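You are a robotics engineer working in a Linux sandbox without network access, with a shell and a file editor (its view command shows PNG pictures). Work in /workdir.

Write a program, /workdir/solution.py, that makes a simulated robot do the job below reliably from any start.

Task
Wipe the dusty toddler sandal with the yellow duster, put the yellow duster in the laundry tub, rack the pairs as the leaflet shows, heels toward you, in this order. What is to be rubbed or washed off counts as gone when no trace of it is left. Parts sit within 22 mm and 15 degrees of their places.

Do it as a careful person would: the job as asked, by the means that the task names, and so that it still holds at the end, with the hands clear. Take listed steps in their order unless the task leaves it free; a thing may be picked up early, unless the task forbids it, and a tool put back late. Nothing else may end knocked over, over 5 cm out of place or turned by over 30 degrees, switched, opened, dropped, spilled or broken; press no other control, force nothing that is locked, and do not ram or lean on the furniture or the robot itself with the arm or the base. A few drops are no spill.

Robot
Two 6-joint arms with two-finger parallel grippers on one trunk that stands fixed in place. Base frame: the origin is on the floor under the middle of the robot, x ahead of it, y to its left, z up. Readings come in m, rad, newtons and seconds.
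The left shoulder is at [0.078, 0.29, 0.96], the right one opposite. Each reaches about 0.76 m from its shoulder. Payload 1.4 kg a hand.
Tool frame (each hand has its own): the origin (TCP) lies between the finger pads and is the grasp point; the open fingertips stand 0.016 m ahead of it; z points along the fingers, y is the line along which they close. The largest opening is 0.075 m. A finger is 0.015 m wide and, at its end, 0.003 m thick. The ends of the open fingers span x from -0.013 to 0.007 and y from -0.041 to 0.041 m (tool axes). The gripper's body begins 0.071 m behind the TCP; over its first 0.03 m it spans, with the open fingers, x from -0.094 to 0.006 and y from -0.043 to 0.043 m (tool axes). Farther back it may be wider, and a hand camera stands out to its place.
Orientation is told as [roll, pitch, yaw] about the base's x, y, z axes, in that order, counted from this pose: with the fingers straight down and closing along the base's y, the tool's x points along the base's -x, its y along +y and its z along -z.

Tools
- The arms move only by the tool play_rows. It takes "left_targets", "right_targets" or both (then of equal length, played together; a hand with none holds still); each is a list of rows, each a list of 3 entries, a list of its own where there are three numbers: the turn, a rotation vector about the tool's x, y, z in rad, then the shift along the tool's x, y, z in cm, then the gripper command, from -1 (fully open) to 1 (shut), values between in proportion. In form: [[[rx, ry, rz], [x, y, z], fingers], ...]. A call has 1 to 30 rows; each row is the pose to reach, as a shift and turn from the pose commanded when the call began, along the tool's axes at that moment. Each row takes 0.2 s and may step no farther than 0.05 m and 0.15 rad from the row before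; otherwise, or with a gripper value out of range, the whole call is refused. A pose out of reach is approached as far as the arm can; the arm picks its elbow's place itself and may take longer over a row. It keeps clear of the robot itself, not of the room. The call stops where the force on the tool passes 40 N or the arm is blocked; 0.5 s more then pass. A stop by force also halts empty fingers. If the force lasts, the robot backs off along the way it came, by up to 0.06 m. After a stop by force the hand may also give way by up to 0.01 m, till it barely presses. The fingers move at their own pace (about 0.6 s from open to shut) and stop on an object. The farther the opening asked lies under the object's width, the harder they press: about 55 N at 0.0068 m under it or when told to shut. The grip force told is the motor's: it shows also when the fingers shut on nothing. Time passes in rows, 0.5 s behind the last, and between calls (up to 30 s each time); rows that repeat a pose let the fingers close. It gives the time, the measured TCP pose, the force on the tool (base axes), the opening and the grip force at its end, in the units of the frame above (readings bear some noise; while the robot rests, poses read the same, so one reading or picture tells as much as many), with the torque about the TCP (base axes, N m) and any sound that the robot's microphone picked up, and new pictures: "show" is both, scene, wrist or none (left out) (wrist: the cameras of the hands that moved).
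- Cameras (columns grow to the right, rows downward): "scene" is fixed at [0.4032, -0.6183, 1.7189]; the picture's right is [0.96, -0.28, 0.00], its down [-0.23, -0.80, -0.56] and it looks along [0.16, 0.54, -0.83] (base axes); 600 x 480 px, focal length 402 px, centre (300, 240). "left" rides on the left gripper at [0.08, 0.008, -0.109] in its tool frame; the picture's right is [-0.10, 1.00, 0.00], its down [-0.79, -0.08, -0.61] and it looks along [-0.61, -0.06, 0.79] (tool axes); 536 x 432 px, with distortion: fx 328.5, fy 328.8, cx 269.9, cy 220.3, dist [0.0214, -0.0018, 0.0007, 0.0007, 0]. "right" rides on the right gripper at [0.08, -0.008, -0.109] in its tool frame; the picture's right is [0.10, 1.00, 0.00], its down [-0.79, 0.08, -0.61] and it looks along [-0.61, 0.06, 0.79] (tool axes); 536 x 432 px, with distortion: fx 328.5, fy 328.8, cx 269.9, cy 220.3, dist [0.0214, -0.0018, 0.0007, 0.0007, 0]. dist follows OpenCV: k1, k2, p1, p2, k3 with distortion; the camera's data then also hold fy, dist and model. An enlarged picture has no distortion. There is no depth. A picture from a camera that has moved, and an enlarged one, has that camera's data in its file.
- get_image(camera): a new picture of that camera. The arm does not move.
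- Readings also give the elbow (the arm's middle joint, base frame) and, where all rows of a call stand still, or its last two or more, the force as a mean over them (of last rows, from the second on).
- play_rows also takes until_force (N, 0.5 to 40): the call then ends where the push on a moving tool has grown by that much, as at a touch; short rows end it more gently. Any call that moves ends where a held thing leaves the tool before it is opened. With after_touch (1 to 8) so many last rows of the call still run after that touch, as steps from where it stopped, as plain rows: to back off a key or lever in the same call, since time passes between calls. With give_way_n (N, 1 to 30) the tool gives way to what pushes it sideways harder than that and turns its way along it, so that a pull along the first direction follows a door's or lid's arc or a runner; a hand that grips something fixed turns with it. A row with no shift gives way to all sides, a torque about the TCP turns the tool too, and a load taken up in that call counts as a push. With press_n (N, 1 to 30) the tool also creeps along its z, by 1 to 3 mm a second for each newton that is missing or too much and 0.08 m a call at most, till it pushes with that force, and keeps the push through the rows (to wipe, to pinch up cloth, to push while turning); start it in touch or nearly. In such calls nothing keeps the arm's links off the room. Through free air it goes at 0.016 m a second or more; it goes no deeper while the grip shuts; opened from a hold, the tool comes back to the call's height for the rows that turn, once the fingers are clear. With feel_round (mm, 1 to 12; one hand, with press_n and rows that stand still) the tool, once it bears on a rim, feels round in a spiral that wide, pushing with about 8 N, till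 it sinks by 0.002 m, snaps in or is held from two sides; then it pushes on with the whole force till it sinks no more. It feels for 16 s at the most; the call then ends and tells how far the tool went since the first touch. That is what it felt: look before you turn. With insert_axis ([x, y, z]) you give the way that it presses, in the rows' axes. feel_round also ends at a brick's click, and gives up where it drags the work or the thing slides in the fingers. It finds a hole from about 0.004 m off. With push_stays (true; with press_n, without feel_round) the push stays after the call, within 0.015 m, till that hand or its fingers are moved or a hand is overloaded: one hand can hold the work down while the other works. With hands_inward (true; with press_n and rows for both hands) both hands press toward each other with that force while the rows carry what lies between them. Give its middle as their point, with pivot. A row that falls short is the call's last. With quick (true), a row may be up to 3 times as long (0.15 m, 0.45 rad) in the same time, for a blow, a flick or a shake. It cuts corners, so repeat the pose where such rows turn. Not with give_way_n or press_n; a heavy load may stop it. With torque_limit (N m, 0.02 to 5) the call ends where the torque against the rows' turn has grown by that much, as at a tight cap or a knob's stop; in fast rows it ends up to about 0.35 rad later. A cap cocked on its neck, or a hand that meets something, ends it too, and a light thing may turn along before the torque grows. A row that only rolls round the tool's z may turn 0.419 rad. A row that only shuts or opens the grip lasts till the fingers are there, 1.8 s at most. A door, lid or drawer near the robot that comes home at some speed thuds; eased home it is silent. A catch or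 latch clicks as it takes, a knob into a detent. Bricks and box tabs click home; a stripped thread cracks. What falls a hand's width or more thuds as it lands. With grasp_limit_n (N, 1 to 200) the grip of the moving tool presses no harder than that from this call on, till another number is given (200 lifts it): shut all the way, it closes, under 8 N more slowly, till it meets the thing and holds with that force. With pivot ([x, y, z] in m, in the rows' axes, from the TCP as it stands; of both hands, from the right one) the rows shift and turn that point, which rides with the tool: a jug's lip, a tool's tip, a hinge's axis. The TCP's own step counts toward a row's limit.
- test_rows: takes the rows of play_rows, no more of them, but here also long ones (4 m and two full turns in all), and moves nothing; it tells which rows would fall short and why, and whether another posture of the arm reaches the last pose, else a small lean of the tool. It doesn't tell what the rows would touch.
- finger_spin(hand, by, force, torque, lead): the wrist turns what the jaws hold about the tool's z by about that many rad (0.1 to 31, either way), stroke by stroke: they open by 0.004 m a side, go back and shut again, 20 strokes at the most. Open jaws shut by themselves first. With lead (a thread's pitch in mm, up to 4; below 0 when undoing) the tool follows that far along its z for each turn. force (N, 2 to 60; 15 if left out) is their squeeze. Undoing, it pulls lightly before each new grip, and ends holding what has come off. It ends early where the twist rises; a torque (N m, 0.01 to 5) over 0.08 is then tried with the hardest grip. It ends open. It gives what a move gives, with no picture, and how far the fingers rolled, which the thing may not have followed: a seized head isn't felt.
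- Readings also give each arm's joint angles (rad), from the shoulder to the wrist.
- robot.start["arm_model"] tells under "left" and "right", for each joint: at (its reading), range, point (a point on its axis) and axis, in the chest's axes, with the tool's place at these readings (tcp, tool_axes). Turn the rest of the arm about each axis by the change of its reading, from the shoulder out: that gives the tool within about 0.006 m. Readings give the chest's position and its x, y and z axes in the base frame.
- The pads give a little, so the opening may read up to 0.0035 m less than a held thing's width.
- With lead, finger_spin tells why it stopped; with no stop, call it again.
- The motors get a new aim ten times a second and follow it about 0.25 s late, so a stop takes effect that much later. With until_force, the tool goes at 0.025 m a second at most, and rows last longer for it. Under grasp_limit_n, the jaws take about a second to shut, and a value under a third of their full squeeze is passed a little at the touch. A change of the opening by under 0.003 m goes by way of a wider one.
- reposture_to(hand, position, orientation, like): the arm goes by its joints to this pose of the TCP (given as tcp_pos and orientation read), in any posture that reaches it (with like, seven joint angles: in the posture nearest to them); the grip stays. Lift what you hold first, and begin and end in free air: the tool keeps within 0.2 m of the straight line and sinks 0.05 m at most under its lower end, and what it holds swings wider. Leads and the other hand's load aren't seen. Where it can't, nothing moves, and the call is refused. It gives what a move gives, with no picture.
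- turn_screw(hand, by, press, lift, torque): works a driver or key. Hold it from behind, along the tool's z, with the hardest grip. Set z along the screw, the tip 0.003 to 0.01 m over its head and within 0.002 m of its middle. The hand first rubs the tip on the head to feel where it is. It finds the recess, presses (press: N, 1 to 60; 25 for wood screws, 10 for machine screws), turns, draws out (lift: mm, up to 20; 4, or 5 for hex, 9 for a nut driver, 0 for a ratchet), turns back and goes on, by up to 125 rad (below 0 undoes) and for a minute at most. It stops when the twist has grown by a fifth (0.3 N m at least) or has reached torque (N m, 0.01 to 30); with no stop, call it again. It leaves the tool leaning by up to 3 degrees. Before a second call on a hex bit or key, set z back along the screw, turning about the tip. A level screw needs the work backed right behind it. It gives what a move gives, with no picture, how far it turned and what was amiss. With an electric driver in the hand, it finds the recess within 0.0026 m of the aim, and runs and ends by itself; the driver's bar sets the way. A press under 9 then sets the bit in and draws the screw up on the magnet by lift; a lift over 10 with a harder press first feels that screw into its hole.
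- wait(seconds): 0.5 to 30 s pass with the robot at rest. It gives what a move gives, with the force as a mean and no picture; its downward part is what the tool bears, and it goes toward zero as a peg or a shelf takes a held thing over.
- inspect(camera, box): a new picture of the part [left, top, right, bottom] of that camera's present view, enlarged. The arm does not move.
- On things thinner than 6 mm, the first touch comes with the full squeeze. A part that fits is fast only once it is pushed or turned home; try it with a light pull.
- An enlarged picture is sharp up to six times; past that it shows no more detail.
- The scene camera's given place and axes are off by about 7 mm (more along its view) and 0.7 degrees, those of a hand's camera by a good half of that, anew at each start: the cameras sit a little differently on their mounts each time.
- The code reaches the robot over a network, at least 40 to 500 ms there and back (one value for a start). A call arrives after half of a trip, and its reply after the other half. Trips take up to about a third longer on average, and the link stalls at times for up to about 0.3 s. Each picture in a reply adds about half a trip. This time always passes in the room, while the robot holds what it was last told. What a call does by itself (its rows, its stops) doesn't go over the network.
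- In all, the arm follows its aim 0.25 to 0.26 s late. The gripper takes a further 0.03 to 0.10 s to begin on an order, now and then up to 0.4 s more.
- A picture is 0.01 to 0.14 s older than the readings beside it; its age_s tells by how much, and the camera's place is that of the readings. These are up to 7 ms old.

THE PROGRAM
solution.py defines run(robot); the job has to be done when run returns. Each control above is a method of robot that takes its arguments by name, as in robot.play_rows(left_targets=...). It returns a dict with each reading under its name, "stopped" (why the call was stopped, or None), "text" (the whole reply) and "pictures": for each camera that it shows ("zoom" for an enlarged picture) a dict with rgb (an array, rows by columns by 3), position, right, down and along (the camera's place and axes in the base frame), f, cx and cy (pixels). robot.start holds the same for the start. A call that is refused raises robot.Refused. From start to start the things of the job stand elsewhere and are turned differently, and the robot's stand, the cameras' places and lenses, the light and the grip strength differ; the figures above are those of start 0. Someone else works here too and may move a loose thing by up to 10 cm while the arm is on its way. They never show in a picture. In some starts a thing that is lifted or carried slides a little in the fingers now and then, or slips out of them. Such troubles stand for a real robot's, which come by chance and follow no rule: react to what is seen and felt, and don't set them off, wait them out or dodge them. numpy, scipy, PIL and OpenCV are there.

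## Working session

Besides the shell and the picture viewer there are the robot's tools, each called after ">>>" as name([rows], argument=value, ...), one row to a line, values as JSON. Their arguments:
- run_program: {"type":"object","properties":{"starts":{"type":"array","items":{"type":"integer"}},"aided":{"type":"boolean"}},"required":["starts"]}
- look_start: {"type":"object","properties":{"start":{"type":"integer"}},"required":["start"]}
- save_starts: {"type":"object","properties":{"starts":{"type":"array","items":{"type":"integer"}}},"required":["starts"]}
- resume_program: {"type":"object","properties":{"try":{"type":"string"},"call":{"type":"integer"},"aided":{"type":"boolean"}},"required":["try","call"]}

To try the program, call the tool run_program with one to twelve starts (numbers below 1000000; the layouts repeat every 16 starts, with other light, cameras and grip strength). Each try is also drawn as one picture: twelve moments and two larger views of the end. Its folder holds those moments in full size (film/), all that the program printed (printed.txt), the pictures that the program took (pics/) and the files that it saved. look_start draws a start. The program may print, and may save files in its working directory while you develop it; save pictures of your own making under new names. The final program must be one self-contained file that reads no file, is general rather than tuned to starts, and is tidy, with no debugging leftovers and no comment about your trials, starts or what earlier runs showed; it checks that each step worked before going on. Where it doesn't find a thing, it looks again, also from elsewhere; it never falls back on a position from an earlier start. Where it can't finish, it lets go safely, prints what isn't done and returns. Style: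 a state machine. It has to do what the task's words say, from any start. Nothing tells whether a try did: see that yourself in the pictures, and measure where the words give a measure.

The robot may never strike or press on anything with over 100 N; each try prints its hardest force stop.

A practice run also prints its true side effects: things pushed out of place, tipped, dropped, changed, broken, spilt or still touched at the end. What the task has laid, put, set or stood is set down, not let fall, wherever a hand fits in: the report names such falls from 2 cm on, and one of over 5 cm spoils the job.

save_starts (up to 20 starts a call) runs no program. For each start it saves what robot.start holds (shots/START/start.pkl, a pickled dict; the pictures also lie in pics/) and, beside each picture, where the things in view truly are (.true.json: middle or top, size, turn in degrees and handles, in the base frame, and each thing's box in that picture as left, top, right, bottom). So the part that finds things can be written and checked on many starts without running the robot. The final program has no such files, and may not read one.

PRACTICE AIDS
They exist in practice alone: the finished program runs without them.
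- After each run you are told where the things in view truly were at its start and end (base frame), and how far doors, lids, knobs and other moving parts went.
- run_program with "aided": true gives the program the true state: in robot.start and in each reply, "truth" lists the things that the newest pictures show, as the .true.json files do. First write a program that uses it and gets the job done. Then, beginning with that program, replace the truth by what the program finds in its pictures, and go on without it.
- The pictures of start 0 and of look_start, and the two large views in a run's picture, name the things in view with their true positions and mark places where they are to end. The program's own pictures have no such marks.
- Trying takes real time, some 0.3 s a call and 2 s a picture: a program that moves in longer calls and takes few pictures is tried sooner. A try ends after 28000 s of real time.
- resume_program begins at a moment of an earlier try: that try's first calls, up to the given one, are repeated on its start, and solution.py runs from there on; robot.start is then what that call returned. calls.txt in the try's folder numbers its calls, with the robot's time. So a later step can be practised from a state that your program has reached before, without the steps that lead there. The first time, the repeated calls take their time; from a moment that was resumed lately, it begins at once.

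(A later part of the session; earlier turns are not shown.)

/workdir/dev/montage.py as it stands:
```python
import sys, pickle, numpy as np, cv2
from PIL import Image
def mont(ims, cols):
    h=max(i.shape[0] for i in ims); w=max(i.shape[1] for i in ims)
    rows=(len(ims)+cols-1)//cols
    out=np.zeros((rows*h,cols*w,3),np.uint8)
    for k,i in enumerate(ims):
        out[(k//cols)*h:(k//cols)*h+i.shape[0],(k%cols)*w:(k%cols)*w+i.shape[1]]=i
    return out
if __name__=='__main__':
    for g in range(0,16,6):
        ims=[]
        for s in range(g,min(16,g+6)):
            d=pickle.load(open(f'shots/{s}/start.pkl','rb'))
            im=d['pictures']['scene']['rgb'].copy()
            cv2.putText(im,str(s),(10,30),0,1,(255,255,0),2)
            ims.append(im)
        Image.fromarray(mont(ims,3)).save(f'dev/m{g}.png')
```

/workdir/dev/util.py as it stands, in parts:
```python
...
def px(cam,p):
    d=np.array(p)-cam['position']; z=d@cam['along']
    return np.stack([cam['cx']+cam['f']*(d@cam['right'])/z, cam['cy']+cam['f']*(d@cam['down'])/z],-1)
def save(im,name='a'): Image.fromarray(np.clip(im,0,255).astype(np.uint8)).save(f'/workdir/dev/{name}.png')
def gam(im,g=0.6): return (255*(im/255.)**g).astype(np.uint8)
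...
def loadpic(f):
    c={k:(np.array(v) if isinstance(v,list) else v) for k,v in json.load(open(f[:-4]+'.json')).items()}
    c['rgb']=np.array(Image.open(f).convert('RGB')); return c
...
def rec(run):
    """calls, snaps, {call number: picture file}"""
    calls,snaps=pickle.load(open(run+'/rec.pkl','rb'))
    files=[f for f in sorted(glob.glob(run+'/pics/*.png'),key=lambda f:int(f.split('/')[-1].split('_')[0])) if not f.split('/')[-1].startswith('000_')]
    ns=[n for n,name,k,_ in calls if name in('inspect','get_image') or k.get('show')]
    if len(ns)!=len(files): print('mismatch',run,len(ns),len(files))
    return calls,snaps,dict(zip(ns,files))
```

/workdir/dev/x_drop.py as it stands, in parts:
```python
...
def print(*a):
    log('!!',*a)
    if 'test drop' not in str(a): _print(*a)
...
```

>>> run_program(starts=[27,34,35,36,37,38,39,40,41,42,45,46], aided=true)

```text
start 27: the program ran to its end; ended at 705 s after 382 calls; force stops 0; side effects: none; picture: runs/026_start27/film.png
truly, at the start (base frame, m): yellow duster middle [0.632, 0.349, 0.751]; dusty toddler sandal middle [0.441, -0.016, 0.763], turned -94.0 degrees; tub top [0.756, -0.49, 0.744], turned -59.0 degrees; toddler clog middle [0.432, 0.125, 0.765], turned -71.0 degrees; toddler clog middle [0.447, 0.363, 0.765], turned -86.0 degrees; toddler sandal middle [0.394, -0.229, 0.763], turned 21.0 degrees; toddler trainer middle [0.483, -0.528, 0.775], turned -121.0 degrees; toddler trainer middle [0.421, 0.227, 0.775], turned 89.0 degrees; toddler slip-on middle [0.464, -0.416, 0.767], turned -92.0 degrees; toddler slip-on middle [0.423, -0.103, 0.767], turned 88.0 degrees; toddler shoe rack middle [0.621, -0.05, 0.771], turned -90.0 degrees
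truly, at the end (base frame, m): yellow duster middle [0.632, 0.349, 0.751]; dusty toddler sandal middle [0.606, 0.056, 0.803], turned -90.0 degrees; tub top [0.756, -0.49, 0.744], turned -59.0 degrees; toddler clog middle [0.61, 0.203, 0.805], turned -90.0 degrees; toddler clog middle [0.611, 0.137, 0.805], turned -91.0 degrees; toddler sandal middle [0.611, -0.013, 0.803], turned -92.0 degrees; toddler trainer middle [0.613, -0.093, 0.815], turned -89.0 degrees; toddler trainer middle [0.619, -0.154, 0.815], turned -89.0 degrees; toddler slip-on middle [0.616, -0.238, 0.807], turned -91.0 degrees; toddler slip-on middle [0.612, -0.301, 0.807], turned -90.0 degrees
Done.

start 34: the program ran to its end; ended at 796 s after 425 calls; force stops 0; side effects: none; picture: runs/026_start34/film.png
truly, at the start (base frame, m): yellow duster middle [0.732, 0.449, 0.751]; dusty toddler sandal middle [0.525, 0.122, 0.763], turned -79.0 degrees; tub top [0.784, -0.41, 0.744], turned -99.0 degrees; toddler clog middle [0.524, 0.219, 0.765], turned -89.0 degrees; toddler clog middle [0.528, 0.456, 0.765], turned 26.0 degrees; toddler sandal middle [0.543, -0.097, 0.763], turned -86.0 degrees; toddler trainer middle [0.533, -0.205, 0.775], turned -77.0 degrees; toddler trainer middle [0.534, 0.301, 0.775], turned -100.0 degrees; toddler slip-on middle [0.511, -0.378, 0.767], turned -68.0 degrees; toddler slip-on middle [0.522, -0.001, 0.767], turned 78.0 degrees
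truly, at the end (base frame, m): yellow duster middle [0.732, 0.449, 0.751]; dusty toddler sandal middle [0.719, 0.154, 0.803], turned -89.0 degrees; tub top [0.784, -0.41, 0.744], turned -99.0 degrees; toddler clog middle [0.722, 0.299, 0.805], turned -93.0 degrees; toddler clog middle [0.721, 0.233, 0.805], turned -89.0 degrees; toddler sandal middle [0.72, 0.09, 0.803], turned -87.0 degrees; toddler trainer middle [0.711, 0.01, 0.815], turned -88.0 degrees; toddler trainer middle [0.715, -0.056, 0.815], turned -84.0 degrees; toddler slip-on middle [0.718, -0.137, 0.807], turned -91.0 degrees; toddler slip-on middle [0.718, -0.205, 0.807], turned -91.0 degrees
Done.

start 35: the program ran to its end; ended at 4744 s after 1736 calls; force stops 0; side effects: none; picture: runs/026_start35/film.png
truly, at the start (base frame, m): yellow duster middle [0.732, 0.449, 0.751]; dusty toddler sandal middle [0.522, 0.124, 0.763], turned -88.0 degrees; tub top [0.761, -0.412, 0.744], turned -91.0 degrees; toddler clog middle [0.518, 0.228, 0.765], turned -92.0 degrees; toddler clog middle [0.5, 0.522, 0.765], turned -100.0 degrees; toddler sandal middle [0.497, -0.127, 0.763], turned -87.0 degrees; toddler trainer middle [0.529, -0.225, 0.775], turned -88.0 degrees; toddler trainer middle [0.522, 0.332, 0.775], turned -118.0 degrees; toddler slip-on middle [0.584, -0.383, 0.767], turned 151.0 degrees; toddler slip-on middle [0.517, 0.028, 0.767], turned -100.0 degrees
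truly, at the end (base frame, m): yellow duster middle [0.732, 0.449, 0.75]; dusty toddler sandal middle [0.526, 0.094, 0.763], turned -87.0 degrees; tub top [0.761, -0.412, 0.744], turned -91.0 degrees; toddler clog middle [0.71, 0.306, 0.805], turned -88.0 degrees; toddler clog middle [0.716, 0.239, 0.805], turned -89.0 degrees; toddler sandal middle [0.497, -0.127, 0.763], turned -87.0 degrees; toddler trainer middle [0.529, -0.225, 0.775], turned -88.0 degrees; toddler trainer middle [0.522, 0.332, 0.775], turned -118.0 degrees; toddler slip-on middle [0.584, -0.383, 0.767], turned 151.0 degrees; toddler slip-on middle [0.525, -0.014, 0.763], turned 124.0 degrees
Not done: the left sandal is not at its place; the right sandal is not at its place; the left trainer is not at its place; the right trainer is not at its place; the left slip-on is not at its place; the right slip-on is not at its place

start 36: the program ran to its end; ended at 270 s after 152 calls; force stops 0; side effects: none; picture: runs/026_start36/film.png
truly, at the start (base frame, m): yellow duster middle [0.732, 0.449, 0.751]; dusty toddler sandal middle [0.521, 0.136, 0.763], turned -90.0 degrees; tub top [0.776, -0.411, 0.744], turned -93.0 degrees; toddler clog middle [0.538, 0.223, 0.765], turned -83.0 degrees; toddler clog middle [0.473, 0.469, 0.765], turned 18.0 degrees; toddler sandal middle [0.542, -0.143, 0.763], turned -85.0 degrees; toddler trainer middle [0.559, -0.306, 0.775], turned -89.0 degrees; toddler trainer middle [0.522, 0.322, 0.775], turned -74.0 degrees; toddler slip-on middle [0.569, -0.457, 0.767], turned -117.0 degrees; toddler slip-on middle [0.533, 0.006, 0.767], turned -63.0 degrees
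truly, at the end (base frame, m): yellow duster middle [0.732, 0.449, 0.751]; dusty toddler sandal middle [0.521, 0.136, 0.763], turned -90.0 degrees; tub top [0.776, -0.411, 0.744], turned -93.0 degrees; toddler clog middle [0.714, 0.303, 0.805], turned -90.0 degrees; toddler clog middle [0.615, 0.467, 0.766], turned 13.0 degrees; toddler sandal middle [0.542, -0.143, 0.763], turned -85.0 degrees; toddler trainer middle [0.534, -0.356, 0.775], turned -93.0 degrees; toddler trainer middle [0.522, 0.322, 0.775], turned -74.0 degrees; toddler slip-on middle [0.569, -0.457, 0.767], turned -117.0 degrees; toddler slip-on middle [0.533, 0.006, 0.767], turned -63.0 degrees
PLACE: the left hand was stopped: stopped in row 5 (left hand): the held thing left the tool; the commanded pose is now the measured one
CHOOSE: there is no way to rack the right clog
CHOOSE: there is no way to rack the right clog
CHOOSE: there is no way to rack the right clog
CHOOSE: there is no way to rack the right clog
CHOOSE: there is no way to rack the right clog
CHOOSE: there is no way to rack the right clog
CHOOSE: there is no way to rack the right clog
CHOOSE: there is no way to rack the right clog
CHOOSE: there is no way to rack the right clog
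CHOOSE: there is no way to rack the right clog
CHOOSE: there is no way to rack the right clog
CHOOSE: there is no way to rack the right clog
CHOOSE: there is no way to rack the right clog
CHOOSE: there is no way to rack the right clog
CHOOSE: there is no way to rack the right clog
CHOOSE: there is no way to rack the right clog
CHOOSE: there is no way to rack the right clog
CHOOSE: there is no way to rack the right clog
CHOOSE: there is no way to rack the right clog
CHOOSE: there is no way to rack the right clog
CHOOSE: there is no way to rack the right clog
Not done: the right clog is not at its place; the left sandal is not at its place; the right sandal is not at its place; the left trainer is not at its place; the right trainer is not at its place; the left slip-on is not at its place; the right slip-on is not at its place

start 37: the program ran to its end; ended at 229 s after 103 calls; force stops 0; side effects: none; picture: runs/026_start37/film.png
truly, at the start (base frame, m): yellow duster middle [0.732, 0.449, 0.751]; dusty toddler sandal middle [0.515, 0.106, 0.763], turned -81.0 degrees; tub top [0.677, -0.401, 0.744], turned -83.0 degrees; toddler clog middle [0.522, 0.211, 0.765], turned -84.0 degrees; toddler clog middle [0.519, 0.477, 0.765], turned -112.0 degrees; toddler sandal middle [0.501, -0.087, 0.763], turned 74.0 degrees; toddler trainer middle [0.532, -0.221, 0.775], turned -88.0 degrees; toddler trainer middle [0.529, 0.35, 0.775], turned -76.0 degrees; toddler slip-on middle [0.501, -0.393, 0.767], turned -7.0 degrees; toddler slip-on middle [0.546, 0.007, 0.767], turned -86.0 degrees
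truly, at the end (base frame, m): yellow duster middle [0.732, 0.449, 0.751]; dusty toddler sandal middle [0.515, 0.106, 0.763], turned -81.0 degrees; tub top [0.677, -0.401, 0.744], turned -83.0 degrees; toddler clog middle [0.588, 0.226, 0.787], turned -87.0 degrees; toddler clog middle [0.519, 0.477, 0.765], turned -112.0 degrees; toddler sandal middle [0.501, -0.087, 0.763], turned 74.0 degrees; toddler trainer middle [0.532, -0.221, 0.775], turned -88.0 degrees; toddler trainer middle [0.529, 0.35, 0.775], turned -76.0 degrees; toddler slip-on middle [0.501, -0.393, 0.767], turned -7.0 degrees; toddler slip-on middle [0.546, 0.007, 0.767], turned -86.0 degrees
CHOOSE: there is no way to rack the left clog
CHOOSE: there is no way to rack the left clog
CHOOSE: there is no way to rack the left clog
CHOOSE: there is no way to rack the left clog
CHOOSE: there is no way to rack the left clog
CHOOSE: there is no way to rack the left clog
CHOOSE: there is no way to rack the left clog
CHOOSE: there is no way to rack the left clog
CHOOSE: there is no way to rack the left clog
CHOOSE: there is no way to rack the left clog
CHOOSE: there is no way to rack the left clog
CHOOSE: there is no way to rack the left clog
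CHOOSE: there is no way to rack the left clog
CHOOSE: there is no way to rack the left clog
CHOOSE: there is no way to rack the left clog
CHOOSE: there is no way to rack the left clog
CHOOSE: there is no way to rack the left clog
CHOOSE: there is no way to rack the left clog
CHOOSE: there is no way to rack the left clog
CHOOSE: there is no way to rack the left clog
CHOOSE: there is no way to rack the left clog
CHOOSE: there is no way to rack the left clog
Not done: the left clog is not at its place; the right clog is not at its place; the left sandal is not at its place; the right sandal is not at its place; the left trainer is not at its place; the right trainer is not at its place; the left slip-on is not at its place; the right slip-on is not at its place

start 38: the program ran to its end; ended at 2194 s after 905 calls; force stops 0; side effects: none; picture: runs/026_start38/film.png
truly, at the start (base frame, m): yellow duster middle [0.732, 0.449, 0.751]; dusty toddler sandal middle [0.52, 0.111, 0.763], turned -97.0 degrees; tub top [0.786, -0.39, 0.744], turned -98.0 degrees; toddler clog middle [0.543, 0.21, 0.765], turned -78.0 degrees; toddler clog middle [0.522, 0.486, 0.765], turned -3.0 degrees; toddler sandal middle [0.538, -0.096, 0.763], turned -94.0 degrees; toddler trainer middle [0.531, -0.213, 0.775], turned -106.0 degrees; toddler trainer middle [0.536, 0.307, 0.775], turned -99.0 degrees; toddler slip-on middle [0.551, -0.392, 0.767], turned -58.0 degrees; toddler slip-on middle [0.533, -0.01, 0.767], turned -85.0 degrees
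truly, at the end (base frame, m): yellow duster middle [0.732, 0.449, 0.751]; dusty toddler sandal middle [0.717, 0.161, 0.803], turned -89.0 degrees; tub top [0.786, -0.39, 0.744], turned -98.0 degrees; toddler clog middle [0.713, 0.304, 0.805], turned -91.0 degrees; toddler clog middle [0.713, 0.237, 0.805], turned -89.0 degrees; toddler sandal middle [0.63, -0.022, 0.802], turned -79.0 degrees; toddler trainer middle [0.531, -0.213, 0.775], turned -106.0 degrees; toddler trainer middle [0.536, 0.307, 0.775], turned -99.0 degrees; toddler slip-on middle [0.551, -0.392, 0.767], turned -58.0 degrees; toddler slip-on middle [0.533, -0.01, 0.767], turned -85.0 degrees
Not done: the right sandal is not at its place; the left trainer is not at its place; the right trainer is not at its place; the left slip-on is not at its place; the right slip-on is not at its place

start 39: the program ran to its end; ended at 257 s after 111 calls; force stops 0; side effects: none; picture: runs/026_start39/film.png
truly, at the start (base frame, m): yellow duster middle [0.732, 0.449, 0.751]; dusty toddler sandal middle [0.52, 0.118, 0.763], turned -101.0 degrees; tub top [0.743, -0.406, 0.744], turned -84.0 degrees; toddler clog middle [0.534, 0.208, 0.765], turned -89.0 degrees; toddler clog middle [0.55, 0.503, 0.765], turned 162.0 degrees; toddler sandal middle [0.54, -0.109, 0.763], turned -84.0 degrees; toddler trainer middle [0.534, -0.201, 0.775], turned -84.0 degrees; toddler trainer middle [0.517, 0.302, 0.775], turned -101.0 degrees; toddler slip-on middle [0.495, -0.361, 0.767], turned -7.0 degrees; toddler slip-on middle [0.517, 0.004, 0.767], turned -101.0 degrees
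truly, at the end (base frame, m): yellow duster middle [0.732, 0.449, 0.751]; dusty toddler sandal middle [0.52, 0.118, 0.763], turned -101.0 degrees; tub top [0.743, -0.406, 0.744], turned -84.0 degrees; toddler clog middle [0.614, 0.232, 0.796], turned -87.0 degrees; toddler clog middle [0.55, 0.503, 0.765], turned 162.0 degrees; toddler sandal middle [0.54, -0.109, 0.763], turned -84.0 degrees; toddler trainer middle [0.534, -0.201, 0.775], turned -84.0 degrees; toddler trainer middle [0.517, 0.302, 0.775], turned -101.0 degrees; toddler slip-on middle [0.495, -0.361, 0.767], turned -7.0 degrees; toddler slip-on middle [0.517, 0.004, 0.767], turned -101.0 degrees
PICK: the left clog has moved
CHOOSE: there is no way to rack the left clog
CHOOSE: there is no way to rack the left clog
CHOOSE: there is no way to rack the left clog
CHOOSE: there is no way to rack the left clog
CHOOSE: there is no way to rack the left clog
CHOOSE: there is no way to rack the left clog
CHOOSE: there is no way to rack the left clog
CHOOSE: there is no way to rack the left clog
CHOOSE: there is no way to rack the left clog
CHOOSE: there is no way to rack the left clog
CHOOSE: there is no way to rack the left clog
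CHOOSE: there is no way to rack the left clog
CHOOSE: there is no way to rack the left clog
CHOOSE: there is no way to rack the left clog
CHOOSE: there is no way to rack the left clog
CHOOSE: there is no way to rack the left clog
CHOOSE: there is no way to rack the left clog
CHOOSE: there is no way to rack the left clog
CHOOSE: there is no way to rack the left clog
CHOOSE: there is no way to rack the left clog
CHOOSE: there is no way to rack the left clog
Not done: the left clog is not at its place; the right clog is not at its place; the left sandal is not at its place; the right sandal is not at its place; the left trainer is not at its place; the right trainer is not at its place; the left slip-on is not at its place; the right slip-on is not at its place

start 40: the program ran to its end; ended at 1475 s after 658 calls; force stops 0; side effects: none; picture: runs/026_start40/film.png
truly, at the start (base frame, m): yellow duster middle [0.732, 0.449, 0.751]; dusty toddler sandal middle [0.535, 0.102, 0.763], turned -82.0 degrees; tub top [0.76, -0.406, 0.744], turned -79.0 degrees; toddler clog middle [0.512, 0.219, 0.765], turned -70.0 degrees; toddler clog middle [0.519, 0.503, 0.765], turned 40.0 degrees; toddler sandal middle [0.517, -0.116, 0.763], turned -88.0 degrees; toddler trainer middle [0.53, -0.243, 0.775], turned -108.0 degrees; toddler trainer middle [0.524, 0.337, 0.775], turned -106.0 degrees; toddler slip-on middle [0.541, -0.403, 0.767], turned -90.0 degrees; toddler slip-on middle [0.545, 0.019, 0.767], turned -90.0 degrees
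truly, at the end (base frame, m): yellow duster middle [0.733, 0.448, 0.75]; dusty toddler sandal middle [0.713, 0.152, 0.803], turned -89.0 degrees; tub top [0.76, -0.406, 0.744], turned -79.0 degrees; toddler clog middle [0.71, 0.302, 0.805], turned -89.0 degrees; toddler clog middle [0.716, 0.231, 0.798], turned 92.0 degrees; toddler sandal middle [0.715, 0.082, 0.803], turned -91.0 degrees; toddler trainer middle [0.711, 0.008, 0.815], turned -89.0 degrees; toddler trainer middle [0.711, -0.052, 0.815], turned -85.0 degrees; toddler slip-on middle [0.719, -0.14, 0.807], turned -90.0 degrees; toddler slip-on middle [0.716, -0.203, 0.807], turned -90.0 degrees
Done.

start 41: the program ran to its end; ended at 753 s after 397 calls; force stops 0; side effects: none; picture: runs/026_start41/film.png
truly, at the start (base frame, m): yellow duster middle [0.732, 0.449, 0.751]; dusty toddler sandal middle [0.516, 0.097, 0.763], turned -100.0 degrees; tub top [0.752, -0.388, 0.744], turned -92.0 degrees; toddler clog middle [0.514, 0.243, 0.765], turned -91.0 degrees; toddler clog middle [0.517, 0.484, 0.765], turned 1.0 degrees; toddler sandal middle [0.537, -0.136, 0.763], turned -90.0 degrees; toddler trainer middle [0.533, -0.23, 0.775], turned -105.0 degrees; toddler trainer middle [0.53, 0.325, 0.775], turned -97.0 degrees; toddler slip-on middle [0.532, -0.393, 0.767], turned 72.0 degrees; toddler slip-on middle [0.535, -0.021, 0.767], turned -83.0 degrees
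truly, at the end (base frame, m): yellow duster middle [0.732, 0.449, 0.75]; dusty toddler sandal middle [0.714, 0.19, 0.803], turned -89.0 degrees; tub top [0.752, -0.388, 0.744], turned -92.0 degrees; toddler clog middle [0.713, 0.339, 0.805], turned -90.0 degrees; toddler clog middle [0.714, 0.273, 0.805], turned -89.0 degrees; toddler sandal middle [0.712, 0.12, 0.803], turned -90.0 degrees; toddler trainer middle [0.729, -0.105, 0.815], turned -168.0 degrees; toddler trainer middle [0.62, -0.044, 0.814], turned -91.0 degrees; toddler slip-on middle [0.532, -0.393, 0.767], turned 72.0 degrees; toddler slip-on middle [0.535, -0.021, 0.767], turned -83.0 degrees
CHOOSE: there is no way to rack the left trainer
CHOOSE: there is no way to rack the left trainer
CHOOSE: there is no way to rack the left trainer
CHOOSE: there is no way to rack the left trainer
CHOOSE: there is no way to rack the left trainer
CHOOSE: there is no way to rack the left trainer
CHOOSE: there is no way to rack the left trainer
CHOOSE: there is no way to rack the left trainer
CHOOSE: there is no way to rack the left trainer
CHOOSE: there is no way to rack the left trainer
CHOOSE: there is no way to rack the left trainer
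CHOOSE: there is no way to rack the left trainer
CHOOSE: there is no way to rack the left trainer
CHOOSE: there is no way to rack the left trainer
CHOOSE: there is no way to rack the left trainer
CHOOSE: there is no way to rack the left trainer
CHOOSE: there is no way to rack the left trainer
CHOOSE: there is no way to rack the left trainer
Not done: the left trainer is not at its place; the right trainer is not at its place; the left slip-on is not at its place; the right slip-on is not at its place

start 42: the program ran to its end; ended at 84 s after 25 calls; force stops 0; side effects: none; picture: runs/026_start42/film.png
truly, at the start (base frame, m): yellow duster middle [0.682, 0.399, 0.751]; dusty toddler sandal middle [0.469, 0.052, 0.763], turned -85.0 degrees; tub top [0.744, -0.46, 0.744], turned -96.0 degrees; toddler clog middle [0.499, 0.168, 0.765], turned -93.0 degrees; toddler clog middle [0.497, 0.475, 0.765], turned 69.0 degrees; toddler sandal middle [0.469, -0.173, 0.763], turned -90.0 degrees; toddler trainer middle [0.465, -0.274, 0.775], turned -94.0 degrees; toddler trainer middle [0.472, 0.266, 0.775], turned -89.0 degrees; toddler slip-on middle [0.535, -0.433, 0.767], turned 91.0 degrees; toddler slip-on middle [0.492, -0.041, 0.767], turned 81.0 degrees
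truly, at the end (base frame, m): yellow duster middle [0.682, 0.399, 0.751]; dusty toddler sandal middle [0.469, 0.052, 0.763], turned -85.0 degrees; tub top [0.744, -0.46, 0.744], turned -96.0 degrees; toddler clog middle [0.499, 0.168, 0.765], turned -93.0 degrees; toddler clog middle [0.497, 0.475, 0.765], turned 69.0 degrees; toddler sandal middle [0.469, -0.173, 0.763], turned -90.0 degrees; toddler trainer middle [0.465, -0.274, 0.775], turned -94.0 degrees; toddler trainer middle [0.472, 0.266, 0.775], turned -89.0 degrees; toddler slip-on middle [0.535, -0.433, 0.767], turned 91.0 degrees; toddler slip-on middle [0.492, -0.041, 0.767], turned 81.0 degrees
SURVEY: the rack is not to be seen
SURVEY: the rack is not to be seen
SURVEY: the rack is not to be seen
SURVEY: the rack is not to be seen
SURVEY: the rack is not to be seen
SURVEY: the rack is not to be seen
SURVEY: the rack is not to be seen
SURVEY: the rack is not to be seen
SURVEY: the rack is not to be seen
SURVEY: the rack is not to be seen
SURVEY: the rack is not to be seen
SURVEY: the rack is not to be seen
SURVEY: the rack is not to be seen
SURVEY: the rack is not to be seen
SURVEY: the rack is not to be seen
SURVEY: the rack is not to be seen
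SURVEY: the rack is not to be seen
SURVEY: the rack is not to be seen
SURVEY: the rack is not to be seen
SURVEY: the rack is not to be seen
SURVEY: the rack is not to be seen
SURVEY: the rack is not to be seen
SURVEY: the rack is not to be seen
Not done: the left clog is not at its place; the right clog is not at its place; the left sandal is not at its place; the right sandal is not at its place; the left trainer is not at its place; the right trainer is not at its place; the left slip-on is not at its place; the right slip-on is not at its place

start 45: the program ran to its end; ended at 726 s after 343 calls; force stops 0; side effects: none; picture: runs/026_start45/film.png
truly, at the start (base frame, m): yellow duster middle [0.682, 0.399, 0.751]; dusty toddler sandal middle [0.488, 0.085, 0.763], turned -91.0 degrees; tub top [0.761, -0.43, 0.744], turned -75.0 degrees; toddler clog middle [0.491, 0.17, 0.765], turned -91.0 degrees; toddler clog middle [0.56, 0.486, 0.765], turned -9.0 degrees; toddler sandal middle [0.487, -0.14, 0.763], turned -84.0 degrees; toddler trainer middle [0.48, -0.297, 0.775], turned -61.0 degrees; toddler trainer middle [0.486, 0.255, 0.775], turned -90.0 degrees; toddler slip-on middle [0.553, -0.48, 0.767], turned 143.0 degrees; toddler slip-on middle [0.473, -0.038, 0.767], turned 67.0 degrees; toddler shoe rack middle [0.671, 0.0, 0.771], turned -90.0 degrees
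truly, at the end (base frame, m): yellow duster middle [0.682, 0.399, 0.751]; dusty toddler sandal middle [0.664, 0.099, 0.803], turned -89.0 degrees; tub top [0.761, -0.43, 0.744], turned -75.0 degrees; toddler clog middle [0.666, 0.246, 0.805], turned -87.0 degrees; toddler clog middle [0.668, 0.177, 0.805], turned -86.0 degrees; toddler sandal middle [0.668, 0.03, 0.803], turned -86.0 degrees; toddler trainer middle [0.667, -0.039, 0.815], turned -89.0 degrees; toddler trainer middle [0.666, -0.107, 0.815], turned -90.0 degrees; toddler slip-on middle [0.664, -0.185, 0.807], turned -88.0 degrees; toddler slip-on middle [0.663, -0.254, 0.807], turned -90.0 degrees
Done.

start 46: the program ran to its end; ended at 293 s after 138 calls; force stops 0; side effects: none; picture: runs/026_start46/film.png
truly, at the start (base frame, m): yellow duster middle [0.682, 0.399, 0.751]; dusty toddler sandal middle [0.472, 0.073, 0.763], turned -84.0 degrees; tub top [0.673, -0.444, 0.744], turned -95.0 degrees; toddler clog middle [0.469, 0.179, 0.765], turned -75.0 degrees; toddler clog middle [0.541, 0.473, 0.765], turned -63.0 degrees; toddler sandal middle [0.487, -0.162, 0.763], turned -88.0 degrees; toddler trainer middle [0.455, -0.293, 0.775], turned -100.0 degrees; toddler trainer middle [0.492, 0.295, 0.775], turned -109.0 degrees; toddler slip-on middle [0.482, -0.424, 0.767], turned -138.0 degrees; toddler slip-on middle [0.481, -0.071, 0.767], turned 90.0 degrees; toddler shoe rack middle [0.671, 0.0, 0.771], turned -90.0 degrees
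truly, at the end (base frame, m): yellow duster middle [0.684, 0.399, 0.748]; dusty toddler sandal middle [0.472, 0.073, 0.763], turned -84.0 degrees; tub top [0.673, -0.444, 0.744], turned -95.0 degrees; toddler clog middle [0.664, 0.253, 0.805], turned -89.0 degrees; toddler clog middle [0.65, 0.363, 0.77], turned -112.0 degrees; toddler sandal middle [0.487, -0.162, 0.763], turned -88.0 degrees; toddler trainer middle [0.455, -0.293, 0.775], turned -100.0 degrees; toddler trainer middle [0.492, 0.295, 0.775], turned -109.0 degrees; toddler slip-on middle [0.482, -0.424, 0.767], turned -138.0 degrees; toddler slip-on middle [0.481, -0.071, 0.767], turned 90.0 degrees
CHOOSE: there is no way to rack the right clog
CHOOSE: there is no way to rack the right clog
CHOOSE: there is no way to rack the right clog
CHOOSE: there is no way to rack the right clog
CHOOSE: there is no way to rack the right clog
CHOOSE: there is no way to rack the right clog
CHOOSE: there is no way to rack the right clog
CHOOSE: there is no way to rack the right clog
CHOOSE: there is no way to rack the right clog
CHOOSE: there is no way to rack the right clog
CHOOSE: there is no way to rack the right clog
CHOOSE: there is no way to rack the right clog
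CHOOSE: there is no way to rack the right clog
CHOOSE: there is no way to rack the right clog
CHOOSE: there is no way to rack the right clog
CHOOSE: there is no way to rack the right clog
CHOOSE: there is no way to rack the right clog
CHOOSE: there is no way to rack the right clog
CHOOSE: there is no way to rack the right clog
CHOOSE: there is no way to rack the right clog
CHOOSE: there is no way to rack the right clog
Not done: the right clog is not at its place; the left sandal is not at its place; the right sandal is not at its place; the left trainer is not at its place; the right trainer is not at its place; the left slip-on is not at its place; the right slip-on is not at its place
```

```bash
cd /workdir
head -22 runs/026_start41/log.txt | cut -c1-170; python3 - <<'E'
import sys; sys.path.insert(0,'dev')
from util import *
ims=[]
for run,ns in (('runs/026_start41',(3,4,5)),('runs/026_start42',(3,4,5))):
    c,s,P=rec(run); ims.append(np.hstack([gam(loadpic(P[n])['rgb'],.8) for n in ns])); print(loadpic(P[3])['position'])
save(np.vstack(ims))
E
```

```text
0 t0 RECOVER 
2 t7 SURVEY 
5 t7 CHOOSE 
5 t7 SEARCH 
   found left clog true[517, 484, 740] 91 tilt0 d[-10, -37] 0
   found right clog true[514, 243, 740] -1 tilt0 d[-8, -24] 3
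   found left sandal true[516, 97, 740] -10 tilt0 d[-7, -20] 0
   found right sandal true[537, -136, 740] 0 tilt0 d[-6, -13] 1
   found left trainer true[533, -230, 740] -15 tilt0 d[-5, -11] 1
   found right trainer true[530, 325, 740] -7 tilt0 d[-9, -27] 4
   found left slip-on true[535, -21, 740] 7 tilt0 d[-6, -17] 5
   found right slip-on true[532, -393, 740] 162 tilt0 d[-3, -8] 1
13 t7 CHOOSE 
13 t7 ALIGN 
   sight#15 right q[-2, 45, -26, 18] w[2, -9, -3] inn[-7, -19, -6, -46, 36, 12] rra:2.6/0.3 ttu:2.1/0.2 lsa:0.0/0.0 rsa:2.2/1.0 ltr:2.2/0.9 lsl:1.9/1.0
   sight#18 left q[-14, 22, 14, -25] w[-1, -21, 1] inn[-7, -25, 1, 22, 21, -40] rra:2.0/0.3 lcl:0.7/0.2 rcl:2.4/0.9 lsa:2.2/0.6 rtr:1.7/0.9
18 t59 CHOOSE 
18 t59 TELL_FEET 
   sight#20 left q[-10, 27, 15, -27] w[-3, -25, 1] inn[-3, -6, 0, -5, 7, 1] rtr:2.3/0.7 lcl:2.3/0.9
     left clog moved[2, 13] -0 true[517, 484, 740] 91 tilt0 d[-9, -24] -0
     leftness left clog y0.46 -7.2 side1 el95 
   sight#22 left q[-9, 28, 12, -29] w[-2, -26, 1] inn[2, -2, 1, -3, -2, 1] lcl:2.6/0.6 rcl:2.3/0.8 rtr:2.2/0.9
[ 0.5072 -0.8155  1.4441]
[0.4142 1.5074 1.844 ]
```

View /workdir/dev/a.png

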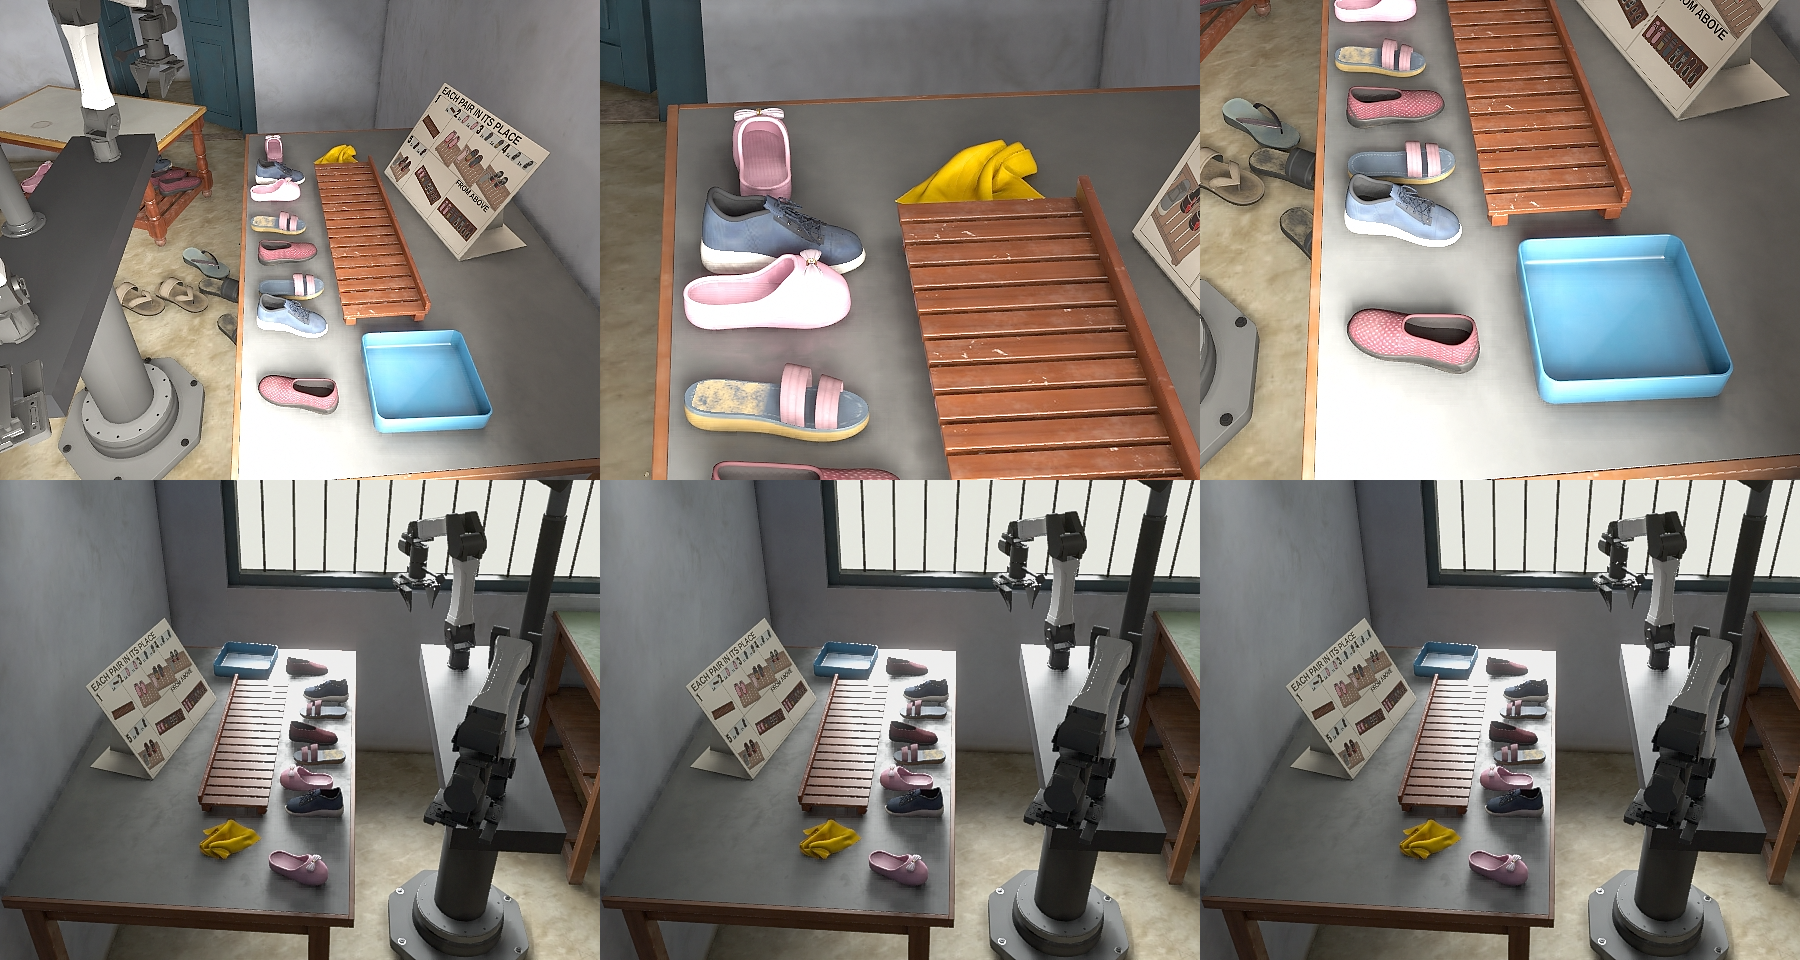

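>>> save_starts(starts=[100,101,102,103,104,105,106,107,108,109,110,111,112,113,114,115,116,117,118,119])

```text
shots/100: start.pkl, pics/000_scene.true.json, pics/000_right.true.json, pics/000_left.true.json
shots/101: start.pkl, pics/000_scene.true.json, pics/000_right.true.json, pics/000_left.true.json
shots/102: start.pkl, pics/000_scene.true.json, pics/000_right.true.json, pics/000_left.true.json
shots/103: start.pkl, pics/000_scene.true.json, pics/000_right.true.json, pics/000_left.true.json
shots/104: start.pkl, pics/000_scene.true.json, pics/000_right.true.json, pics/000_left.true.json
shots/105: start.pkl, pics/000_scene.true.json, pics/000_right.true.json, pics/000_left.true.json
shots/106: start.pkl, pics/000_scene.true.json, pics/000_right.true.json, pics/000_left.true.json
shots/107: start.pkl, pics/000_scene.true.json, pics/000_right.true.json, pics/000_left.true.json
shots/108: start.pkl, pics/000_scene.true.json, pics/000_right.true.json, pics/000_left.true.json
shots/109: start.pkl, pics/000_scene.true.json, pics/000_right.true.json, pics/000_left.true.json
shots/110: start.pkl, pics/000_scene.true.json, pics/000_right.true.json, pics/000_left.true.json
shots/111: start.pkl, pics/000_scene.true.json, pics/000_right.true.json, pics/000_left.true.json
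shots/112: start.pkl, pics/000_scene.true.json, pics/000_right.true.json, pics/000_left.true.json
shots/113: start.pkl, pics/000_scene.true.json, pics/000_right.true.json, pics/000_left.true.json
shots/114: start.pkl, pics/000_scene.true.json, pics/000_right.true.json, pics/000_left.true.json
shots/115: start.pkl, pics/000_scene.true.json, pics/000_right.true.json, pics/000_left.true.json
shots/116: start.pkl, pics/000_scene.true.json, pics/000_right.true.json, pics/000_left.true.json
shots/117: start.pkl, pics/000_scene.true.json, pics/000_right.true.json, pics/000_left.true.json
shots/118: start.pkl, pics/000_scene.true.json, pics/000_right.true.json, pics/000_left.true.json
shots/119: start.pkl, pics/000_scene.true.json, pics/000_right.true.json, pics/000_left.true.json
```

```bash
cd /workdir; ls shots/100 shots/100/pics; cat shots/100/pics/*scene.true.json | head -c 1500; df -h /workdir | tail -1; du -sh runs
```

```text
shots/100:
pics
start.pkl

shots/100/pics:
000_left.json
000_left.png
000_left.true.json
000_right.json
000_right.png
000_right.true.json
000_scene.json
000_scene.png
000_scene.true.json
{"time_s": 0.0, "things": [{"name": "yellow duster", "centre": [0.732, 0.449, 0.751], "corners": [[0.716, 0.501, 0.745], [0.641, 0.423, 0.741], [0.72, 0.372, 0.748], [0.787, 0.409, 0.742]], "top_z": 0.773, "box": [163, 341, 239, 399]}, {"name": "dusty toddler sandal", "centre": [0.521, 0.136, 0.763], "size": [0.056, 0.144, 0.046], "yaw": -90.0, "tilt": 0, "foot_top_z": [0.74, 0.786], "box": [291, 260, 348, 286]}, {"name": "tub", "top": [0.776, -0.411, 0.744], "size": [0.169, 0.184], "yaw": -93.0}, {"name": "toddler clog", "centre": [0.538, 0.223, 0.765], "size": [0.055, 0.14, 0.051], "yaw": -83.0, "tilt": 0, "foot_top_z": [0.74, 0.791], "box": [276, 281, 336, 312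]}, {"name": "toddler clog", "centre": [0.473, 0.469, 0.765], "size": [0.055, 0.14, 0.051], "yaw": 18.0, "tilt": 0, "foot_top_z": [0.74, 0.791], "box": [299, 370, 332, 446]}, {"name": "toddler sandal", "centre": [0.542, -0.143, 0.763], "size": [0.056, 0.144, 0.046], "yaw": -85.0, "tilt": 0, "foot_top_z": [0.74, 0.786], "box": [303, 190, 352, 211]}, {"name": "toddler trainer", "centre": [0.559, -0.306, 0.775], "size": [0.053, 0.147, 0.07], "yaw": -89.0, "tilt": 0, "foot_top_z": [0.74, 0.81], "box": [308, 154, 353, 178]}, {"name": "toddler trainer", "centre": [0.522, 0.322, 0.775], "size": [0.053, 0.147, 0.07], "yaw": -74.0, "tilt": 0, "foot_top_z": [0.74, 0.81], "box": [270, 315, 338, 352]}, {"name": "toddler slip-on", "centre": [0.569, -0.457, 0.767], "size": [0.05, 0.144, 0.054], "yaw": -117.0, "tilt": 0, "foot_top_z/dev/vda        252G  4.9G   77G   7% /
3.3G	runs
```

>>> save_starts(starts=[120,121,122,123,124,125,126,127,128,129,130,131,132,133,134,135,136,137,138,139])

```text
shots/120: start.pkl, pics/000_scene.true.json, pics/000_right.true.json, pics/000_left.true.json
shots/121: start.pkl, pics/000_scene.true.json, pics/000_right.true.json, pics/000_left.true.json
shots/122: start.pkl, pics/000_scene.true.json, pics/000_right.true.json, pics/000_left.true.json
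shots/123: start.pkl, pics/000_scene.true.json, pics/000_right.true.json, pics/000_left.true.json
shots/124: start.pkl, pics/000_scene.true.json, pics/000_right.true.json, pics/000_left.true.json
shots/125: start.pkl, pics/000_scene.true.json, pics/000_right.true.json, pics/000_left.true.json
shots/126: start.pkl, pics/000_scene.true.json, pics/000_right.true.json, pics/000_left.true.json
shots/127: start.pkl, pics/000_scene.true.json, pics/000_right.true.json, pics/000_left.true.json
shots/128: start.pkl, pics/000_scene.true.json, pics/000_right.true.json, pics/000_left.true.json
shots/129: start.pkl, pics/000_scene.true.json, pics/000_right.true.json, pics/000_left.true.json
shots/130: start.pkl, pics/000_scene.true.json, pics/000_right.true.json, pics/000_left.true.json
shots/131: start.pkl, pics/000_scene.true.json, pics/000_right.true.json, pics/000_left.true.json
shots/132: start.pkl, pics/000_scene.true.json, pics/000_right.true.json, pics/000_left.true.json
shots/133: start.pkl, pics/000_scene.true.json, pics/000_right.true.json, pics/000_left.true.json
shots/134: start.pkl, pics/000_scene.true.json, pics/000_right.true.json, pics/000_left.true.json
shots/135: start.pkl, pics/000_scene.true.json, pics/000_right.true.json, pics/000_left.true.json
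shots/136: start.pkl, pics/000_scene.true.json, pics/000_right.true.json, pics/000_left.true.json
shots/137: start.pkl, pics/000_scene.true.json, pics/000_right.true.json, pics/000_left.true.json
shots/138: start.pkl, pics/000_scene.true.json, pics/000_right.true.json, pics/000_left.true.json
shots/139: start.pkl, pics/000_scene.true.json, pics/000_right.true.json, pics/000_left.true.json
```

>>> save_starts(starts=[140,141,142,143,144,145,146,147,148,149,150,151,152,153,154,155,156,157,158,159])

```text
shots/140: start.pkl, pics/000_scene.true.json, pics/000_right.true.json, pics/000_left.true.json
shots/141: start.pkl, pics/000_scene.true.json, pics/000_right.true.json, pics/000_left.true.json
shots/142: start.pkl, pics/000_scene.true.json, pics/000_right.true.json, pics/000_left.true.json
shots/143: start.pkl, pics/000_scene.true.json, pics/000_right.true.json, pics/000_left.true.json
shots/144: start.pkl, pics/000_scene.true.json, pics/000_right.true.json, pics/000_left.true.json
shots/145: start.pkl, pics/000_scene.true.json, pics/000_right.true.json, pics/000_left.true.json
shots/146: start.pkl, pics/000_scene.true.json, pics/000_right.true.json, pics/000_left.true.json
shots/147: start.pkl, pics/000_scene.true.json, pics/000_right.true.json, pics/000_left.true.json
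shots/148: start.pkl, pics/000_scene.true.json, pics/000_right.true.json, pics/000_left.true.json
shots/149: start.pkl, pics/000_scene.true.json, pics/000_right.true.json, pics/000_left.true.json
shots/150: start.pkl, pics/000_scene.true.json, pics/000_right.true.json, pics/000_left.true.json
shots/151: start.pkl, pics/000_scene.true.json, pics/000_right.true.json, pics/000_left.true.json
shots/152: start.pkl, pics/000_scene.true.json, pics/000_right.true.json, pics/000_left.true.json
shots/153: start.pkl, pics/000_scene.true.json, pics/000_right.true.json, pics/000_left.true.json
shots/154: start.pkl, pics/000_scene.true.json, pics/000_right.true.json, pics/000_left.true.json
shots/155: start.pkl, pics/000_scene.true.json, pics/000_right.true.json, pics/000_left.true.json
shots/156: start.pkl, pics/000_scene.true.json, pics/000_right.true.json, pics/000_left.true.json
shots/157: start.pkl, pics/000_scene.true.json, pics/000_right.true.json, pics/000_left.true.json
shots/158: start.pkl, pics/000_scene.true.json, pics/000_right.true.json, pics/000_left.true.json
shots/159: start.pkl, pics/000_scene.true.json, pics/000_right.true.json, pics/000_left.true.json
```

>>> save_starts(starts=[160,161,162,163,164,165,166,167,168,169,170,171,172,173,174,175,176,177,178,179])

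```text
shots/160: start.pkl, pics/000_scene.true.json, pics/000_right.true.json, pics/000_left.true.json
shots/161: start.pkl, pics/000_scene.true.json, pics/000_right.true.json, pics/000_left.true.json
shots/162: start.pkl, pics/000_scene.true.json, pics/000_right.true.json, pics/000_left.true.json
shots/163: start.pkl, pics/000_scene.true.json, pics/000_right.true.json, pics/000_left.true.json
shots/164: start.pkl, pics/000_scene.true.json, pics/000_right.true.json, pics/000_left.true.json
shots/165: start.pkl, pics/000_scene.true.json, pics/000_right.true.json, pics/000_left.true.json
shots/166: start.pkl, pics/000_scene.true.json, pics/000_right.true.json, pics/000_left.true.json
shots/167: start.pkl, pics/000_scene.true.json, pics/000_right.true.json, pics/000_left.true.json
shots/168: start.pkl, pics/000_scene.true.json, pics/000_right.true.json, pics/000_left.true.json
shots/169: start.pkl, pics/000_scene.true.json, pics/000_right.true.json, pics/000_left.true.json
shots/170: start.pkl, pics/000_scene.true.json, pics/000_right.true.json, pics/000_left.true.json
shots/171: start.pkl, pics/000_scene.true.json, pics/000_right.true.json, pics/000_left.true.json
shots/172: start.pkl, pics/000_scene.true.json, pics/000_right.true.json, pics/000_left.true.json
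shots/173: start.pkl, pics/000_scene.true.json, pics/000_right.true.json, pics/000_left.true.json
shots/174: start.pkl, pics/000_scene.true.json, pics/000_right.true.json, pics/000_left.true.json
shots/175: start.pkl, pics/000_scene.true.json, pics/000_right.true.json, pics/000_left.true.json
shots/176: start.pkl, pics/000_scene.true.json, pics/000_right.true.json, pics/000_left.true.json
shots/177: start.pkl, pics/000_scene.true.json, pics/000_right.true.json, pics/000_left.true.json
shots/178: start.pkl, pics/000_scene.true.json, pics/000_right.true.json, pics/000_left.true.json
shots/179: start.pkl, pics/000_scene.true.json, pics/000_right.true.json, pics/000_left.true.json
```

```bash
cd /workdir; python3 - <<'E'
import sys; sys.path.insert(0,'dev')
from util import *
ims=[]
for s in range(100,180):
    c=loadpic(f'shots/{s}/pics/000_scene.png'); u=px(c,[.62,0.03,.76]); h=.62*c['f']/np.linalg.norm(c['position']-[.62,0,.76])
    M=np.array([[1,0,0],[0,1,0]],float)*(100/h); M[:,2]=[100,80]-u*100/h
    im=cv2.warpAffine(cv2.GaussianBlur(c['rgb'],(0,0),.6),M,(200,160)); d=c['position']-[.62,0,.76]
    cv2.putText(im,f"{s} {np.linalg.norm(d):.1f} {np.degrees(np.arcsin(d[2]/np.linalg.norm(d))):.0f}",(2,12),0,.45,(0,255,0),1); ims.append(im)
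save(np.vstack([np.hstack(ims[i:i+10]) for i in range(0,80,10)]))
E
```

```text
(no output)
```

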